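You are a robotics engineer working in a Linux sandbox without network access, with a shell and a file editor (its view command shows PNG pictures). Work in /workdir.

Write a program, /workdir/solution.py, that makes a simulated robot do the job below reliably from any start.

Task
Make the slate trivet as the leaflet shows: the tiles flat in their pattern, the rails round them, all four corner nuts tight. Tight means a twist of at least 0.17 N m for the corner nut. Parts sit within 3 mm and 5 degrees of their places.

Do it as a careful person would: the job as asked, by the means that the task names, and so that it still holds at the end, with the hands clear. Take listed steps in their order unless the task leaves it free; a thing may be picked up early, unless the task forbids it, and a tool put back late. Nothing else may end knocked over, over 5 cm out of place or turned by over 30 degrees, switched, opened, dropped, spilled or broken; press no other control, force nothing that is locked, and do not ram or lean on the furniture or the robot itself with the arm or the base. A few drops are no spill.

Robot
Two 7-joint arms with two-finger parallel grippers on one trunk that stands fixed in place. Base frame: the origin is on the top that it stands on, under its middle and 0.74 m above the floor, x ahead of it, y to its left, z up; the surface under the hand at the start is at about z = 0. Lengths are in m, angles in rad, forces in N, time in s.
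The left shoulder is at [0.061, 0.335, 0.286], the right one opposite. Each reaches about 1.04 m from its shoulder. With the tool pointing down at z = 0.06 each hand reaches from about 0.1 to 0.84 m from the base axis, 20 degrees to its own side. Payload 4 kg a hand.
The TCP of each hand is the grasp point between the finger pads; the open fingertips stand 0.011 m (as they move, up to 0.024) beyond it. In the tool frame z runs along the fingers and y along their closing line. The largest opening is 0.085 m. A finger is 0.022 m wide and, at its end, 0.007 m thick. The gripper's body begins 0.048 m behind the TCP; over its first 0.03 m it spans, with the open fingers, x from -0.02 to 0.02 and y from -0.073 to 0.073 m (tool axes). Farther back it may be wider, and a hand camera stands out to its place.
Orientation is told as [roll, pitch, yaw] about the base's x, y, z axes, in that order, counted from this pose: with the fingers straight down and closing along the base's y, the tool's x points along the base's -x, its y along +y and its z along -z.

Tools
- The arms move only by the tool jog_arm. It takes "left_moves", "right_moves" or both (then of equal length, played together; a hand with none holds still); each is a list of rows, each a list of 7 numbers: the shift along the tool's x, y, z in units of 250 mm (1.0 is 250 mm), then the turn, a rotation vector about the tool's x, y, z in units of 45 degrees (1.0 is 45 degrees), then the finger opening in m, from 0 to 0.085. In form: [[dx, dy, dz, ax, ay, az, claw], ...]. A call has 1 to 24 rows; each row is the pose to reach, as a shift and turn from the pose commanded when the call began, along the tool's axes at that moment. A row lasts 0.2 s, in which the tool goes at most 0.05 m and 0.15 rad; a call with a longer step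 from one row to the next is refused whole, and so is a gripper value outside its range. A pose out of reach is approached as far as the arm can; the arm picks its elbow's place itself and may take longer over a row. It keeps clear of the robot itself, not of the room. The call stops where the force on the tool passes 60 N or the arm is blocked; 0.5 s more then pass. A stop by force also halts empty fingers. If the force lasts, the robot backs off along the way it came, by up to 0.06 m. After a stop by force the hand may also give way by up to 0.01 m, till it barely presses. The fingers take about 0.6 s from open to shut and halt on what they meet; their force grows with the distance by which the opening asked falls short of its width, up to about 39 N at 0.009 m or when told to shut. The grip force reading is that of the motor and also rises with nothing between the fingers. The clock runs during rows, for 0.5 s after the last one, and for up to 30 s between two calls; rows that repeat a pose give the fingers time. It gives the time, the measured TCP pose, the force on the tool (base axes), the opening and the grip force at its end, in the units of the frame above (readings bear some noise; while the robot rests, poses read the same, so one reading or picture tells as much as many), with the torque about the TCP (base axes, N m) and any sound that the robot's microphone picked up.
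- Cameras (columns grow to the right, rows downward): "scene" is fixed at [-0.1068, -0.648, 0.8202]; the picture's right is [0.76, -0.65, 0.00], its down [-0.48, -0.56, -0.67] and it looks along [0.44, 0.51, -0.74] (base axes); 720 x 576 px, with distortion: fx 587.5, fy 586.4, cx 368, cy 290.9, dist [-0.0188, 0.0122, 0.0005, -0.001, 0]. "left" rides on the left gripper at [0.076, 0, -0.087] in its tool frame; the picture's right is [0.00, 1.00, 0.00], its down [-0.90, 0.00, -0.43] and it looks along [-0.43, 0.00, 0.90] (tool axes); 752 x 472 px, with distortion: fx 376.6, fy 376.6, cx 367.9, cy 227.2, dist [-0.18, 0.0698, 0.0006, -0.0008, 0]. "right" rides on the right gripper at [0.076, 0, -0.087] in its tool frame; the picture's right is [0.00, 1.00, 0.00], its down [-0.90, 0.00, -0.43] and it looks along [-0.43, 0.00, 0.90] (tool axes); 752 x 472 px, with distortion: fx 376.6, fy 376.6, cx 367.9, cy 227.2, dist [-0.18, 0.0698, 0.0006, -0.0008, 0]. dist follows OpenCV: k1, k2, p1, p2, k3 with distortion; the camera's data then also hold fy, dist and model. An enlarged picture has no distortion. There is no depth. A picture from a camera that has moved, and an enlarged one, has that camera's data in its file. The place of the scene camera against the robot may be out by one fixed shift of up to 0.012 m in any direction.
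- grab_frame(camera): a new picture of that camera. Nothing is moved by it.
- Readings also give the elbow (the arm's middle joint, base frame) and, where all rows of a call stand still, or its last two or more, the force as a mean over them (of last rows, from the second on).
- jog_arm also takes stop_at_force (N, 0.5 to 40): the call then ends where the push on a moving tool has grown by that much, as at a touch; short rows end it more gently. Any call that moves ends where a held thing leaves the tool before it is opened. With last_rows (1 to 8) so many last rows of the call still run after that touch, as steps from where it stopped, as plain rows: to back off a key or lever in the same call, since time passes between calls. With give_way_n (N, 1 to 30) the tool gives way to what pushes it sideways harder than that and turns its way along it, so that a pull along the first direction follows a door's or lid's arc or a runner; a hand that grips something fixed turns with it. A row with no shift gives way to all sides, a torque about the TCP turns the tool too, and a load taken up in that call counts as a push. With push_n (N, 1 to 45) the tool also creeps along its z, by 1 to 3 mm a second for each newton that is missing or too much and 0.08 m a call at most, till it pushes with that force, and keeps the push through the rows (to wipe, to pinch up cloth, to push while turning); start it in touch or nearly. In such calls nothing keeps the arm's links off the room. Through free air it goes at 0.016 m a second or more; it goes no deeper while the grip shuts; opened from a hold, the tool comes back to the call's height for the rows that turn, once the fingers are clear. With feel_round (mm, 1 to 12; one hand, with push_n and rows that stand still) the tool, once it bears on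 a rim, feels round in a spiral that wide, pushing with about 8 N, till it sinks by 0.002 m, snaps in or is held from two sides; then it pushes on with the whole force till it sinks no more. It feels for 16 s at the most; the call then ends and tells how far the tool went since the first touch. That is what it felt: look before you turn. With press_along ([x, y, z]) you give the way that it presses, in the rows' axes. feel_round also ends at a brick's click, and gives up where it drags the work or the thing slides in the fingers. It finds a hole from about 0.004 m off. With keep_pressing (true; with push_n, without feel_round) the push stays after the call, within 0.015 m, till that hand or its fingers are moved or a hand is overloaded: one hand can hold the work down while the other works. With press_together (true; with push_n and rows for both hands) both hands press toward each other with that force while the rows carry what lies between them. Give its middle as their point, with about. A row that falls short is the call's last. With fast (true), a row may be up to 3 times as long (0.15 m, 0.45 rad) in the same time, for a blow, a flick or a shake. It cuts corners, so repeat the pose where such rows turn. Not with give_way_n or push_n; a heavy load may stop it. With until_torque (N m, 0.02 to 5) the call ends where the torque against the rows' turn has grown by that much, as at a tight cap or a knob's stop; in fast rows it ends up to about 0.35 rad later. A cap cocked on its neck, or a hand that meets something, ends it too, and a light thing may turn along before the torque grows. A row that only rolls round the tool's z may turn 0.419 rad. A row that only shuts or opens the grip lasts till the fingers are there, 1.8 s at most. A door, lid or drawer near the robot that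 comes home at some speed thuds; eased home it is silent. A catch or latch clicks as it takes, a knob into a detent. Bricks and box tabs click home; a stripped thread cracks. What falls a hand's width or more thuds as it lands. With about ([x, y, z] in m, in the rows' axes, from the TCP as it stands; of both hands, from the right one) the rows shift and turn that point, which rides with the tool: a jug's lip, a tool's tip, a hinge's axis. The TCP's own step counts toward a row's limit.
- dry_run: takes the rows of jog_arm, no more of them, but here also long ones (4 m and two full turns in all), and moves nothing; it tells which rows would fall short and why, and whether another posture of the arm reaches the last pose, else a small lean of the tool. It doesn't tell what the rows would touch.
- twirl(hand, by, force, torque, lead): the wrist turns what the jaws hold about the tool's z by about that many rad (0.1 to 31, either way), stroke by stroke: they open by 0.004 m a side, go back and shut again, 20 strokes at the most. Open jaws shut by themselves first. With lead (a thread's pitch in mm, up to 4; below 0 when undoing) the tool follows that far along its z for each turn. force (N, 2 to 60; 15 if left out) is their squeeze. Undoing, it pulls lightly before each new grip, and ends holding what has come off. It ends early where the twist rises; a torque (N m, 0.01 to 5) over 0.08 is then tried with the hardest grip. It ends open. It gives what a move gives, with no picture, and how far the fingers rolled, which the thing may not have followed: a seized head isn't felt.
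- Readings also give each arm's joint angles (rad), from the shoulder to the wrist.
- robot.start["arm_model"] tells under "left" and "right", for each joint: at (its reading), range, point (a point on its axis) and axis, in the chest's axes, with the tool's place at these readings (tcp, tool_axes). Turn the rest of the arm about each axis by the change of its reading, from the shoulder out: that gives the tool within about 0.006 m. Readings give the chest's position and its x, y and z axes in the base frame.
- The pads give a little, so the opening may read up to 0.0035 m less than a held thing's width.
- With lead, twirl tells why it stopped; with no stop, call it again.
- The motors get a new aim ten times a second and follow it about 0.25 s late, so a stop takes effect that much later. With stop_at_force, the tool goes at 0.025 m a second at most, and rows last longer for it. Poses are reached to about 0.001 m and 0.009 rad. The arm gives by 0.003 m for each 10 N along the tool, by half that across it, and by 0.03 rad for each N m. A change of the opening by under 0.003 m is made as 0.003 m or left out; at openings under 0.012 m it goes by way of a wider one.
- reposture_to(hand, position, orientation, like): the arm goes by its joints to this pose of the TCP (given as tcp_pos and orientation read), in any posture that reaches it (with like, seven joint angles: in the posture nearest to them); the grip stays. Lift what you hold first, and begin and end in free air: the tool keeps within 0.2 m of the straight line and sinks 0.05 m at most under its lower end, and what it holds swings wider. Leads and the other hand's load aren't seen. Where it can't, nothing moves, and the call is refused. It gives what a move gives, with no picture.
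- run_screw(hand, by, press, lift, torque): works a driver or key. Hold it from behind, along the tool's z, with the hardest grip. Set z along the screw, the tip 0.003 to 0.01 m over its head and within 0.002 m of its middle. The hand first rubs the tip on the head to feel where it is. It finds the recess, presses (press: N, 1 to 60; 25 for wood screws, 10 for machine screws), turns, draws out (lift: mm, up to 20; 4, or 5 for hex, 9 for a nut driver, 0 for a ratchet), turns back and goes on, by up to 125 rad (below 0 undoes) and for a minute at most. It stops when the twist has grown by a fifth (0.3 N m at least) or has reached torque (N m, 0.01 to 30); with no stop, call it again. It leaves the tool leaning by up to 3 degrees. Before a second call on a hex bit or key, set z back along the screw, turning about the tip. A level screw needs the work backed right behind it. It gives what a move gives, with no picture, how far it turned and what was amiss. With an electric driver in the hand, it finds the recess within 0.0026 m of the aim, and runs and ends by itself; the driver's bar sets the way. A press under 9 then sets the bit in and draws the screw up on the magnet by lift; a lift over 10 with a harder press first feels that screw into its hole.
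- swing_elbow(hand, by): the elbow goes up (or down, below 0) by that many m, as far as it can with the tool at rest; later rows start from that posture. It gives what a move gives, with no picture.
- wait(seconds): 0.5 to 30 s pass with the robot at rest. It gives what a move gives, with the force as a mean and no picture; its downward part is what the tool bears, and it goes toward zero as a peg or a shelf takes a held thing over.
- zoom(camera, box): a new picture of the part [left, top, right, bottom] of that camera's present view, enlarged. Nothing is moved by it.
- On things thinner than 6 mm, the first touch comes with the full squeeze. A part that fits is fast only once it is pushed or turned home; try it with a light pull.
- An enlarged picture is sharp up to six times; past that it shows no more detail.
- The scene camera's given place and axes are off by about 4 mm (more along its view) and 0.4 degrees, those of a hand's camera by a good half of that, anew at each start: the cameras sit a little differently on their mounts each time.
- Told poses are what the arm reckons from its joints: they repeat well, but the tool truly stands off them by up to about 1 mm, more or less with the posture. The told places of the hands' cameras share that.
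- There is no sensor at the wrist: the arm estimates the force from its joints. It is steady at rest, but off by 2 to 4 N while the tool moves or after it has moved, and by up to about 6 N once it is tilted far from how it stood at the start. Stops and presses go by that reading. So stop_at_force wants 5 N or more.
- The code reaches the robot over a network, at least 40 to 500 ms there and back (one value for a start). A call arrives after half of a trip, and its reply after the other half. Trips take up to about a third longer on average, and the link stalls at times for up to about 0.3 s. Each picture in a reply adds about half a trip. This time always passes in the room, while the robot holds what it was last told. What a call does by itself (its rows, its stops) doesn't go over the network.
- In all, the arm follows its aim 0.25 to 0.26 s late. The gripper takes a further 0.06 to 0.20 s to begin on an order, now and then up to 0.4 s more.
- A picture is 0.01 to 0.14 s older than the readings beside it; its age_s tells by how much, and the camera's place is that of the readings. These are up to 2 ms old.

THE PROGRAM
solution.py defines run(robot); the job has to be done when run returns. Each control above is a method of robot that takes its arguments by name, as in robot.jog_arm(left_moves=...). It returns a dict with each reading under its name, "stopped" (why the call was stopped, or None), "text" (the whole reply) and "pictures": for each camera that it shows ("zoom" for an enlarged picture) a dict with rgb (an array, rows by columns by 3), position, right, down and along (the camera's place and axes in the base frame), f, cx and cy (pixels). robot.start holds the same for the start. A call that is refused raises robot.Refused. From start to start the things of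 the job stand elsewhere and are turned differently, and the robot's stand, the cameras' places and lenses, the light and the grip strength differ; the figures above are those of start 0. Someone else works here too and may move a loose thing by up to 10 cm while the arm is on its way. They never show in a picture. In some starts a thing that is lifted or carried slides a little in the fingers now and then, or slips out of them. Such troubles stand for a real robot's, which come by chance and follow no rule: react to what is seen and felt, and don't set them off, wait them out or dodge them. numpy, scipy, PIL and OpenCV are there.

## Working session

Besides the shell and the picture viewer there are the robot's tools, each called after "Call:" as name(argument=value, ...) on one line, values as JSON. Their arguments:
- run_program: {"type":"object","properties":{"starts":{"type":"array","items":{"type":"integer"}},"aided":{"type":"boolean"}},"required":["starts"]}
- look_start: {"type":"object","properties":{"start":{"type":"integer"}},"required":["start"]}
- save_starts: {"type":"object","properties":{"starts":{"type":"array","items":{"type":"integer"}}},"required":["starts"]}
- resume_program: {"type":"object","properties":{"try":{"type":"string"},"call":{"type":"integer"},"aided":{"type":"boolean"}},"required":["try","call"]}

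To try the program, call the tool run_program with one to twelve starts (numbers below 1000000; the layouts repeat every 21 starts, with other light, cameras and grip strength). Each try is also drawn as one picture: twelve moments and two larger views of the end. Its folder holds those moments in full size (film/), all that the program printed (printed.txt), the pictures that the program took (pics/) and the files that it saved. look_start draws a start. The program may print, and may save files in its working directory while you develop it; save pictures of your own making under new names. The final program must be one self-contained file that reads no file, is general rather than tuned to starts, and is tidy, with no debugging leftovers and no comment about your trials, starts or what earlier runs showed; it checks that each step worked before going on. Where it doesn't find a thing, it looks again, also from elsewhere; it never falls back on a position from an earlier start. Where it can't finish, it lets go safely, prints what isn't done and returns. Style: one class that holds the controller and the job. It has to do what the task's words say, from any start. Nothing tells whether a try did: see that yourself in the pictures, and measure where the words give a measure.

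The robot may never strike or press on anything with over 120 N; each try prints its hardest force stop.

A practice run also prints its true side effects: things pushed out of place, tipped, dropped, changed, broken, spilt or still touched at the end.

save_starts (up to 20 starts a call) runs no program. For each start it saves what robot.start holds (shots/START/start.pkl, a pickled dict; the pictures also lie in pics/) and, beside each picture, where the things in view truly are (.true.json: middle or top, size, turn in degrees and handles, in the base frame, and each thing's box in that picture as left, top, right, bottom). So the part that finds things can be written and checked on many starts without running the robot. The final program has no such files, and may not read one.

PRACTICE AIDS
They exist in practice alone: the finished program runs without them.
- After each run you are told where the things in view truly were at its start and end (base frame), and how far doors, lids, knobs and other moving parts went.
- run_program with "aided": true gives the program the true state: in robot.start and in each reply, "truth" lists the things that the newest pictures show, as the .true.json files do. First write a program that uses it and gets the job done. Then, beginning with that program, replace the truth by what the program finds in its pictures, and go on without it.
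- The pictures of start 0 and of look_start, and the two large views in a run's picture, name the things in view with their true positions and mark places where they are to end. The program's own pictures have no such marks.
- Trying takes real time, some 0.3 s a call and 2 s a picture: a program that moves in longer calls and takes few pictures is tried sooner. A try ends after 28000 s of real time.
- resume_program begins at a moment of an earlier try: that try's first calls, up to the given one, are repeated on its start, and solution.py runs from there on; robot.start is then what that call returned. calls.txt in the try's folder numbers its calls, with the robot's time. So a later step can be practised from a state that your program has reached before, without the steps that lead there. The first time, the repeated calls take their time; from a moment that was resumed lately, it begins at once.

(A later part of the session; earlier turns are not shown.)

View /workdir/runs/036_start51/film.png

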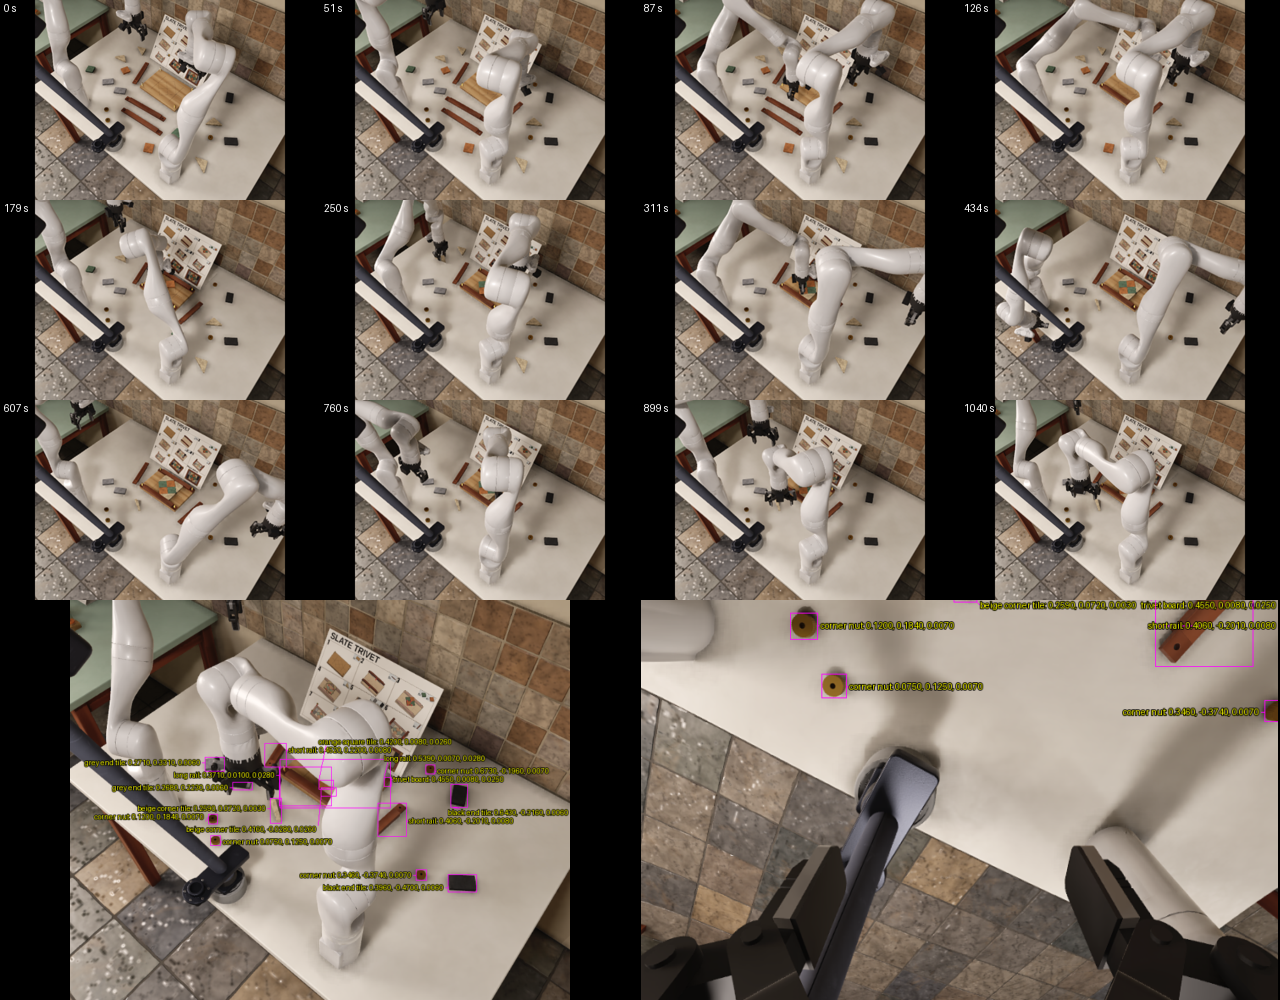

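```bash
cd /workdir && cat tmp/rp.py && python tmp/rp.py 36_51 241 345
```

```text
exec(open('/workdir/tmp/dev.py').read())
exec(compile(open(SRC+'/e_job.py').read(),'e_job.py','exec'))
def rundir(r): return glob.glob(f'/workdir/runs/{int(r):03d}_*' if str(r).isdigit() else '/workdir/runs/%03d_start%s'%(int(r.split('_')[0]),r.split('_')[1]))[0]
def replies(r):
    out={};last={};f=open(rundir(r)+'/replies.pkl','rb')
    while True:
        try: c,k,a,d=pickle.load(f);last={**last,**d};out[c]=(k,a,last)
        except EOFError: break
    pics=[p for p in sorted(glob.glob(rundir(r)+'/pics/*.png'),key=lambda p:int(os.path.basename(p).split('_')[0])) if not os.path.basename(p).startswith('000')]
    grabs=[(c,cam) for c in out for cam in out[c][2]['pictures']]
    for (c,cam),p in zip(grabs[::-1],pics[::-1]): out[c][2]['pictures'][cam]['file']=p
    return out
def withpics(d):
    d=dict(d);d['pictures']={c:{**p,'rgb':np.array(Image.open(p['file']).convert('RGB'))} for c,p in d['pictures'].items()};return d
def listing(R,a,b):
    for c in range(a,b+1):
        if c not in R: continue
        k,arg,d=R[c];h=arg.get('hand') or arg.get('camera') or ('left' if 'left_moves' in arg else 'right');h=h if h in HANDS else 'left'
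        rows=arg.get(h+'_moves',[]);o={x:y for x,y in arg.items() if 'moves' not in x and x not in('hand','camera','like','position','orientation')}
        print(c,'%.1f'%d['clock'],k[:4],h[0],len(rows),o or '',show(tool_of(d,h)@TOOL_DOWN),'op %.4f gf %.0f'%(d[h+'_opening'],d[h+'_grip_force']),'F',np.round(d[h+'_ft_force'],1),'Tz %.2f'%d[h+'_torque'][2],d['stopped'] or '',[os.path.basename(p.get('file','')) for p in d['pictures'].values()] or '')
class Dev(TrivetMaker): pass
import __main__
__main__.Dev=Dev
class Replay:
    class Refused(Exception): pass
    class Diverged(BaseException): pass
    def __init__(s,R,count,strict=True): s.R=R;s.count=count;s.strict=strict
    def __getattr__(s,k):
        def f(**a):
            s.count+=1
            if s.count not in s.R or s.R[s.count][0]!=k: raise s.Diverged(s.count)
            return withpics(s.R[s.count][2])
        return f
def state(r,c,cls=None):
    cs=sorted(int(os.path.basename(p)[:-4]) for p in glob.glob(rundir(r)+'/state/*.pkl'));c=max(x for x in cs if x<=c)
    j=(cls or Dev).__new__(cls or Dev);vars(j).update(pickle.load(open(rundir(r)+f'/state/{c}.pkl','rb')));return j
def replay(r,c,R=None,cls=None):
    j=state(r,c,cls);j.robot=Replay(R or replies(r),j.count);return j
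def step(j):
    try: j.advance()
    except RuntimeError as e: print('mishap',e)
    except Replay.Diverged as e: print('diverged at',e)
FITS=[]
_fit=fit
def fit(view,model,frame,slack,blockers=()):
    r=_fit(view,model,frame,slack,blockers);FITS.append((view,model,r,frame));return r
if __name__=='__main__' and len(sys.argv)==4 and sys.argv[0].endswith('rp.py'): listing(replies(sys.argv[1]),int(sys.argv[2]),int(sys.argv[3]))
241 337.3 grab l 0  [486.8 86.4 94.2 | -0.11 0.29 118.89] op 0.0144 gf 0 F [-1.4 -0.1 -0.8] Tz -0.12  ['276_left.png']
242 340.6 repo r 0  [413.2 -651.7 379.8 | 0.11 -0.11 73.63] op 0.0141 gf 0 F [-0.1  0.8  0.7] Tz -0.24  
243 344.6 jog_ r 13  [177.7 -471.8 79.7 | -0.17 -40.11 63.31] op 0.0751 gf 0 F [ 2.2 -2.1 -3.6] Tz 0.09  
244 344.6 grab r 0  [177.7 -471.8 79.7 | -0.17 -40.11 63.31] op 0.0751 gf 0 F [ 2.2 -2.1 -3.6] Tz 0.09  ['279_right.png']
245 346.0 jog_ r 2  [198.3 -432.6 47.7 | -0.17 -40.11 63.88] op 0.0611 gf 0 F [ 0.  -2.6 -3.9] Tz -0.11  
246 347.6 jog_ r 5 {'stop_at_force': 8} [198.6 -433.1 25.0 | -0.17 -40.11 63.88] op 0.0611 gf 0 F [ 2.5 -2.5 -1.7] Tz 0.12  
247 349.3 jog_ r 1  [198.7 -433.3 26.4 | 0.11 -40.34 63.60] op 0.0451 gf 33 F [ 2.2 -2.5  0.9] Tz 0.08  
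248 351.7 jog_ r 13  [327.0 -437.6 92.0 | 0.57 -40.11 107.20] op 0.0000 gf 19 F [ 0.  -1.2 -2.4] Tz -0.12 stopped in row 9 (right hand): the held thing left the tool; the commanded pose is now the measured one 
249 352.8 wait r 0 {'seconds': 0.5} [327.4 -437.7 91.5 | 0.52 -40.11 107.20] op 0.0000 gf 20 F [ 0.1  0.1 -2.3] Tz -0.07  
250 353.8 jog_ r 1  [327.4 -437.7 91.5 | 0.52 -40.11 107.20] op 0.0081 gf 0 F [ 0.2  0.  -2.3] Tz -0.06  
251 356.3 jog_ r 8  [301.0 -509.4 200.1 | -0.17 -0.23 74.77] op 0.0851 gf 0 F [ 0.5 -0.5 -1.2] Tz -0.15  
252 356.3 grab r 0  [301.0 -509.4 200.1 | -0.17 -0.23 74.77] op 0.0851 gf 0 F [ 0.5 -0.5 -1.2] Tz -0.15  ['288_right.png']
253 358.6 jog_ r 4  [285.7 -461.7 93.2 | 0.40 -14.32 96.43] op 0.0751 gf 0 F [ 2.8 -0.2  0.6] Tz -0.20  
254 358.6 grab r 0  [285.7 -461.7 93.2 | 0.40 -14.32 96.43] op 0.0751 gf 0 F [ 2.8 -0.2  0.6] Tz -0.20  ['290_right.png']
255 360.0 jog_ r 2  [284.3 -444.5 48.1 | 0.11 -14.38 96.31] op 0.0611 gf 0 F [ 1.8 -0.7 -2.3] Tz -0.10  
256 361.6 jog_ r 5 {'stop_at_force': 8} [284.0 -445.6 25.5 | 0.00 -14.38 96.31] op 0.0611 gf 0 F [ 1.5  1.4 -1. ] Tz -0.26  
257 363.3 jog_ r 1  [284.0 -445.4 25.9 | 0.00 -14.38 96.31] op 0.0451 gf 34 F [ 1.2  1.1 -0.5] Tz -0.26  
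258 367.2 jog_ l 12  [520.7 493.2 313.9 | -0.11 0.23 168.22] op 0.0144 gf 0 F [ 0.2  1.4 -0.2] Tz -0.10  
259 372.6 jog_ r 24  [423.4 103.5 88.7 | 0.40 -14.32 -136.08] op 0.0444 gf 30 F [-0.2 -1.6 -1.9] Tz -0.22  
260 372.6 grab r 0  [423.4 103.5 88.7 | 0.40 -14.32 -136.08] op 0.0444 gf 30 F [-0.2 -1.6 -1.9] Tz -0.22  ['297_right.png']
261 374.1 wait r 0 {'seconds': 0.5} [423.0 103.5 89.1 | 0.29 -14.27 -136.19] op 0.0444 gf 30 F [ 1.8 -1.3 -1.7] Tz -0.22  
262 376.1 jog_ r 6  [234.3 77.0 91.1 | 0.63 -12.20 -140.72] op 0.0133 gf 2 F [ 1.7 -0.3  0. ] Tz -0.25 stopped in row 6 (right hand): the held thing left the tool; the commanded pose is now the measured one 
263 377.2 wait r 0 {'seconds': 0.5} [234.4 76.9 91.6 | 0.52 -12.32 -140.72] op 0.0000 gf 25 F [ 0.5  0.3 -1. ] Tz -0.18  
264 378.4 jog_ r 1  [234.4 76.9 91.5 | 0.52 -12.32 -140.72] op 0.0081 gf 0 F [ 0.4  0.4 -0.9] Tz -0.17  
265 379.4 jog_ r 2  [234.0 76.6 139.7 | 0.52 -12.20 -140.72] op 0.0081 gf 0 F [-1.4  0.8 -2.2] Tz -0.31  
266 381.5 repo r 0  [474.2 1.0 160.1 | 0.00 -0.11 -153.72] op 0.0081 gf 0 F [-0.6 -1.9 -1.4] Tz -0.15  
267 383.3 jog_ r 5  [380.7 129.5 199.7 | 0.40 0.00 -124.90] op 0.0851 gf 0 F [ 1.  -2.2 -0.5] Tz -0.13  
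268 383.3 grab r 0  [380.7 129.5 199.7 | 0.40 0.00 -124.90] op 0.0851 gf 0 F [ 1.  -2.2 -0.5] Tz -0.13  ['305_right.png']
269 387.2 jog_ r 4  [306.2 23.6 199.0 | 0.23 0.00 -124.90] op 0.0851 gf 0 F [0.4 0.4 0. ] Tz -0.18  
270 387.2 grab r 0  [306.2 23.6 199.0 | 0.23 0.00 -124.90] op 0.0851 gf 0 F [0.4 0.4 0. ] Tz -0.18  ['308_right.png']
271 391.6 jog_ r 10  [307.4 22.5 200.7 | -0.17 -0.11 166.33] op 0.0851 gf 0 F [ 0.3  0.7 -1.6] Tz 0.03  
272 391.6 grab r 0  [307.4 22.5 200.7 | -0.17 -0.11 166.33] op 0.0851 gf 0 F [ 0.3  0.7 -1.6] Tz 0.03  ['310_right.png']
273 395.4 jog_ r 4  [381.5 128.2 200.5 | -0.17 -0.11 166.39] op 0.0851 gf 0 F [-1.1 -0.8 -2.5] Tz -0.19  
274 395.4 grab r 0  [381.5 128.2 200.5 | -0.17 -0.11 166.39] op 0.0851 gf 0 F [-1.1 -0.8 -2.5] Tz -0.19  ['312_right.png']
275 399.5 jog_ r 9  [300.5 -152.5 280.2 | -0.11 -0.11 147.94] op 0.0851 gf 0 F [ 0.  -1.  -0.4] Tz -0.25  
276 399.5 grab r 0  [300.5 -152.5 280.2 | -0.11 -0.11 147.94] op 0.0851 gf 0 F [ 0.  -1.  -0.4] Tz -0.25  ['314_right.png']
277 406.1 jog_ r 15  [404.3 -587.0 280.4 | -0.11 0.00 74.60] op 0.0851 gf 0 F [ 1.6  0.1 -1.4] Tz -0.13  
278 406.1 grab r 0  [404.3 -587.0 280.4 | -0.11 0.00 74.60] op 0.0851 gf 0 F [ 1.6  0.1 -1.4] Tz -0.13  ['316_right.png']
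279 411.4 jog_ l 8  [359.8 328.6 278.5 | -0.40 -0.11 111.21] op 0.0851 gf 0 F [ 1.2  2.2 -0.3] Tz -0.11  
280 411.4 grab l 0  [359.8 328.6 278.5 | -0.40 -0.11 111.21] op 0.0851 gf 0 F [ 1.2  2.2 -0.3] Tz -0.11  ['319_left.png']
281 416.3 jog_ l 4  [489.3 330.8 281.0 | -0.29 -0.11 111.27] op 0.0851 gf 0 F [ 0.2  1.  -0.6] Tz -0.15  
282 416.3 grab l 0  [489.3 330.8 281.0 | -0.29 -0.11 111.27] op 0.0851 gf 0 F [ 0.2  1.  -0.6] Tz -0.15  ['321_left.png']
283 423.4 jog_ l 15  [146.7 42.2 280.0 | 0.11 0.11 175.21] op 0.0851 gf 0 F [ 0.   0.8 -1.1] Tz -0.04  
284 423.4 grab l 0  [146.7 42.2 280.0 | 0.11 0.11 175.21] op 0.0851 gf 0 F [ 0.   0.8 -1.1] Tz -0.04  ['323_left.png']
285 427.4 repo l 0  [141.7 41.2 296.9 | 0.11 0.23 149.20] op 0.0851 gf 0 F [-0.4 -0.1 -0.9] Tz -0.30  
286 432.9 jog_ l 24  [-27.1 175.8 128.6 | -4.58 -23.49 39.82] op 0.0141 gf 0 F [0.2 2.2 0.2] Tz -0.03  
287 433.9 jog_ l 2  [-52.0 164.9 78.9 | 0.00 -22.92 25.10] op 0.0141 gf 0 F [0.6 1.3 0.7] Tz -0.14  
288 433.9 grab l 0  [-52.0 164.9 78.9 | 0.00 -22.92 25.10] op 0.0141 gf 0 F [0.6 1.3 0.7] Tz -0.14  ['328_left.png']
289 435.5 wait r 0 {'seconds': 0.5} [405.0 -586.7 280.2 | -0.11 0.00 74.60] op 0.0851 gf 0 F [ 1.5 -0.5 -1.2] Tz -0.14  
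290 436.5 jog_ l 1  [-51.7 165.5 88.7 | -0.17 -22.69 25.21] op 0.0141 gf 0 F [ 0.4  0.4 -1.7] Tz -0.46  
291 437.5 jog_ l 2  [-51.5 165.2 139.4 | -0.23 -22.52 25.21] op 0.0141 gf 0 F [ 0.8 -1.1 -1.6] Tz -0.19  
292 440.0 repo r 0  [444.7 -544.1 219.9 | 0.06 -0.11 62.62] op 0.0851 gf 0 F [ 1.  -0.3 -0.9] Tz -0.05  
293 445.7 jog_ l 20  [146.0 41.6 199.6 | 0.11 -0.63 106.51] op 0.0847 gf 0 F [-0.8  2.   0.6] Tz -0.15  
294 445.7 grab l 0  [146.0 41.6 199.6 | 0.11 -0.63 106.51] op 0.0847 gf 0 F [-0.8  2.   0.6] Tz -0.15  ['334_left.png']
295 450.0 jog_ l 10  [146.0 41.9 199.6 | 0.40 0.23 175.61] op 0.0847 gf 0 F [0.5 0.5 0.4] Tz -0.02  
296 450.0 grab l 0  [146.0 41.9 199.6 | 0.40 0.23 175.61] op 0.0847 gf 0 F [0.5 0.5 0.4] Tz -0.02  ['336_left.png']
297 453.7 repo l 0  [217.1 73.7 265.7 | -0.11 0.11 172.00] op 0.0847 gf 0 F [ 0.   0.6 -0.7] Tz -0.12  
298 456.1 jog_ l 9  [145.8 42.5 200.1 | -0.17 0.40 -121.70] op 0.0847 gf 0 F [0.9 1.5 1.4] Tz -0.06  
299 456.1 grab l 0  [145.8 42.5 200.1 | -0.17 0.40 -121.70] op 0.0847 gf 0 F [0.9 1.5 1.4] Tz -0.06  ['339_left.png']
300 459.5 jog_ l 3  [231.2 84.1 200.1 | 0.11 -0.11 -103.59] op 0.0847 gf 0 F [-0.8  0.8 -0.5] Tz -0.15  
301 459.5 grab l 0  [231.2 84.1 200.1 | 0.11 -0.11 -103.59] op 0.0847 gf 0 F [-0.8  0.8 -0.5] Tz -0.15  ['342_left.png']
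302 463.4 jog_ l 7  [380.8 -128.6 279.0 | 0.00 -0.11 -103.48] op 0.0847 gf 0 F [ 0.7  1.  -0.9] Tz -0.12  
303 463.4 grab l 0  [380.8 -128.6 279.0 | 0.00 -0.11 -103.48] op 0.0847 gf 0 F [ 0.7  1.  -0.9] Tz -0.12  ['344_left.png']
304 470.4 jog_ l 19  [467.7 464.8 279.7 | -0.11 -0.00 -29.79] op 0.0847 gf 0 F [-0.7  2.3 -0.7] Tz 0.01  
305 470.4 grab l 0  [467.7 464.8 279.7 | -0.11 -0.00 -29.79] op 0.0847 gf 0 F [-0.7  2.3 -0.7] Tz 0.01  ['346_left.png']
306 477.5 jog_ l 14  [344.8 236.4 279.2 | 0.00 0.11 -129.60] op 0.0847 gf 0 F [ 1.   1.  -0.1] Tz -0.12  
307 477.5 grab l 0  [344.8 236.4 279.2 | 0.00 0.11 -129.60] op 0.0847 gf 0 F [ 1.   1.  -0.1] Tz -0.12  ['348_left.png']
308 485.9 jog_ r 24  [324.9 -516.8 269.7 | 0.00 0.00 -121.24] op 0.0851 gf 0 F [ 2.3 -2.1 -1. ] Tz -0.23  
309 487.5 jog_ r 5  [300.3 -508.4 280.2 | 0.29 -0.11 -85.31] op 0.0851 gf 0 F [ 1.1 -0.9 -1.3] Tz -0.24  
310 487.5 grab r 0  [300.3 -508.4 280.2 | 0.29 -0.11 -85.31] op 0.0851 gf 0 F [ 1.1 -0.9 -1.3] Tz -0.24  ['352_right.png']
311 492.8 jog_ r 8  [491.0 -329.6 279.6 | -0.23 0.23 -48.19] op 0.0851 gf 0 F [-0.8 -0.5 -1.9] Tz -0.17  
312 492.8 grab r 0  [491.0 -329.6 279.6 | -0.23 0.23 -48.19] op 0.0851 gf 0 F [-0.8 -0.5 -1.9] Tz -0.17  ['354_right.png']
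313 498.7 jog_ l 12  [300.4 509.8 279.5 | 0.40 0.11 147.99] op 0.0847 gf 0 F [ 0.1  0.9 -0.2] Tz -0.03  
314 498.7 grab l 0  [300.4 509.8 279.5 | 0.40 0.11 147.99] op 0.0847 gf 0 F [ 0.1  0.9 -0.2] Tz -0.03  ['356_left.png']
315 504.8 repo l 0  [351.6 401.2 282.7 | 0.00 -0.11 153.21] op 0.0847 gf 0 F [-0.7  1.  -0.4] Tz -0.17  
316 507.8 jog_ l 12  [468.3 465.7 280.4 | -0.11 0.00 66.52] op 0.0847 gf 0 F [ 0.1 -1.2 -0.5] Tz -0.06  
317 507.8 grab l 0  [468.3 465.7 280.4 | -0.11 0.00 66.52] op 0.0847 gf 0 F [ 0.1 -1.2 -0.5] Tz -0.06  ['359_left.png']
318 513.6 jog_ r 11  [343.3 -424.8 279.7 | 0.23 0.11 -129.66] op 0.0851 gf 0 F [ 1.2  0.6 -1.4] Tz -0.12  
319 513.6 grab r 0  [343.3 -424.8 279.7 | 0.23 0.11 -129.66] op 0.0851 gf 0 F [ 1.2  0.6 -1.4] Tz -0.12  ['362_right.png']
320 520.6 jog_ r 13  [148.1 -42.9 280.2 | -0.17 -0.11 -175.33] op 0.0851 gf 0 F [ 1.7 -1.3 -1.5] Tz -0.12  
321 520.6 grab r 0  [148.1 -42.9 280.2 | -0.17 -0.11 -175.33] op 0.0851 gf 0 F [ 1.7 -1.3 -1.5] Tz -0.12  ['364_right.png']
322 526.9 repo r 0  [248.2 -88.0 360.8 | -0.11 -0.11 -157.62] op 0.0851 gf 0 F [-1.1  0.4 -1.1] Tz -0.23  
323 531.0 jog_ r 14  [305.1 22.5 281.0 | 0.11 0.00 103.59] op 0.0851 gf 0 F [ 1.9 -0.9 -2.5] Tz -0.19  
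324 531.0 grab r 0  [305.1 22.5 281.0 | 0.11 0.00 103.59] op 0.0851 gf 0 F [ 1.9 -0.9 -2.5] Tz -0.19  ['367_right.png']
325 535.0 wait r 0 {'seconds': 0.5} [305.2 22.4 280.9 | 0.11 0.00 103.59] op 0.0851 gf 0 F [ 1.9 -1.  -2.5] Tz -0.20  
326 537.5 repo l 0  [353.1 393.9 345.5 | -0.06 -0.29 77.92] op 0.0847 gf 0 F [-0.1  0.7 -1.7] Tz -0.13  
327 539.7 repo r 0  [251.3 -99.5 326.8 | -0.11 -0.11 117.28] op 0.0851 gf 0 F [ 0.9  0.4 -1.4] Tz -0.18  
328 544.0 jog_ r 14  [470.1 -463.7 280.8 | 0.00 0.17 30.42] op 0.0851 gf 0 F [ 0.6 -0.5 -1. ] Tz -0.21  
329 544.0 grab r 0  [470.1 -463.7 280.8 | 0.00 0.17 30.42] op 0.0851 gf 0 F [ 0.6 -0.5 -1. ] Tz -0.21  ['373_right.png']
330 548.7 jog_ l 4  [301.0 509.7 279.8 | -0.17 0.11 84.97] op 0.0847 gf 0 F [-0.2  0.7 -0.7] Tz 0.02  
331 548.7 grab l 0  [301.0 509.7 279.8 | -0.17 0.11 84.97] op 0.0847 gf 0 F [-0.2  0.7 -0.7] Tz 0.02  ['375_left.png']
332 557.3 jog_ r 24  [306.3 -507.6 280.7 | -0.11 0.00 -155.39] op 0.0851 gf 0 F [ 0.9  1.  -2. ] Tz -0.22  
333 558.3 jog_ r 1  [301.0 -509.4 280.3 | 0.11 0.00 -147.99] op 0.0851 gf 0 F [ 2.2 -0.6 -0.8] Tz -0.10  
334 558.3 grab r 0  [301.0 -509.4 280.3 | 0.11 0.00 -147.99] op 0.0851 gf 0 F [ 2.2 -0.6 -0.8] Tz -0.10  ['378_right.png']
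335 565.0 repo r 0  [311.1 -493.3 294.8 | 0.00 -0.11 -177.39] op 0.0851 gf 0 F [ 0.1 -1.8 -2.3] Tz -0.06  
336 567.1 jog_ r 4  [404.5 -587.7 281.0 | -0.17 -0.11 -148.28] op 0.0851 gf 0 F [ 0.2 -0.3 -0.8] Tz -0.18  
337 567.1 grab r 0  [404.5 -587.7 281.0 | -0.17 -0.11 -148.28] op 0.0851 gf 0 F [ 0.2 -0.3 -0.8] Tz -0.18  ['381_right.png']
338 571.8 repo r 0  [351.1 -625.5 352.6 | -0.23 0.00 -177.67] op 0.0851 gf 0 F [-0.2 -1.1 -3.5] Tz -0.17  
339 574.5 jog_ r 9  [178.9 -763.3 93.6 | 0.11 0.00 -135.91] op 0.0751 gf 0 F [ 2.7 -0.1 -0.9] Tz -0.17  
340 574.5 grab r 0  [178.9 -763.3 93.6 | 0.11 0.00 -135.91] op 0.0751 gf 0 F [ 2.7 -0.1 -0.9] Tz -0.17  ['385_right.png']
341 576.2 wait r 0 {'seconds': 0.5} [179.3 -763.5 93.6 | 0.11 -0.11 -135.91] op 0.0751 gf 0 F [ 1.5 -0.2  0.1] Tz -0.14  
342 578.1 repo l 0  [321.6 478.2 343.8 | -0.11 -0.11 94.60] op 0.0847 gf 0 F [ 0.2  1.3 -1.4] Tz -0.27  
343 581.3 jog_ r 8  [405.6 -587.4 199.8 | 0.17 -0.11 -147.88] op 0.0851 gf 0 F [-0.1 -1.7 -2.6] Tz -0.11  
344 581.3 grab r 0  [405.6 -587.4 199.8 | 0.17 -0.11 -147.88] op 0.0851 gf 0 F [-0.1 -1.7 -2.6] Tz -0.11  ['389_right.png']
345 585.2 jog_ r 7  [232.0 -729.1 94.6 | 0.29 0.11 -136.02] op 0.0751 gf 0 F [ 0.1  0.3 -1.2] Tz -0.22  
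```

```bash
cd /workdir && cat tmp/crops.py && python tmp/crops.py 36_51 260 275
```

```text
import sys
args=sys.argv[1:];sys.argv=sys.argv[:1]
exec(open('/workdir/tmp/rp.py').read().split("if __name__")[0])
R=replies(args[0]);ims=[];box=eval(args[3]) if len(args)>3 else (200,110,540,400);k=float(args[4]) if len(args)>4 else .75
for c in range(int(args[1]),int(args[2])+1):
    if c in R and R[c][0]=='grab_frame':
        p=R[c][2]['pictures'][R[c][1]['camera']];im=np.array(Image.open(p['file']).convert('RGB'))[box[1]:box[3],box[0]:box[2]]
        im=cv2.resize(im,None,fx=k,fy=k,interpolation=cv2.INTER_AREA);cv2.putText(im,str(c),(2,14),0,.5,(0,255,0));ims.append(im)
sheet(ims,max(1,int(1560/ims[0].shape[1])))
```

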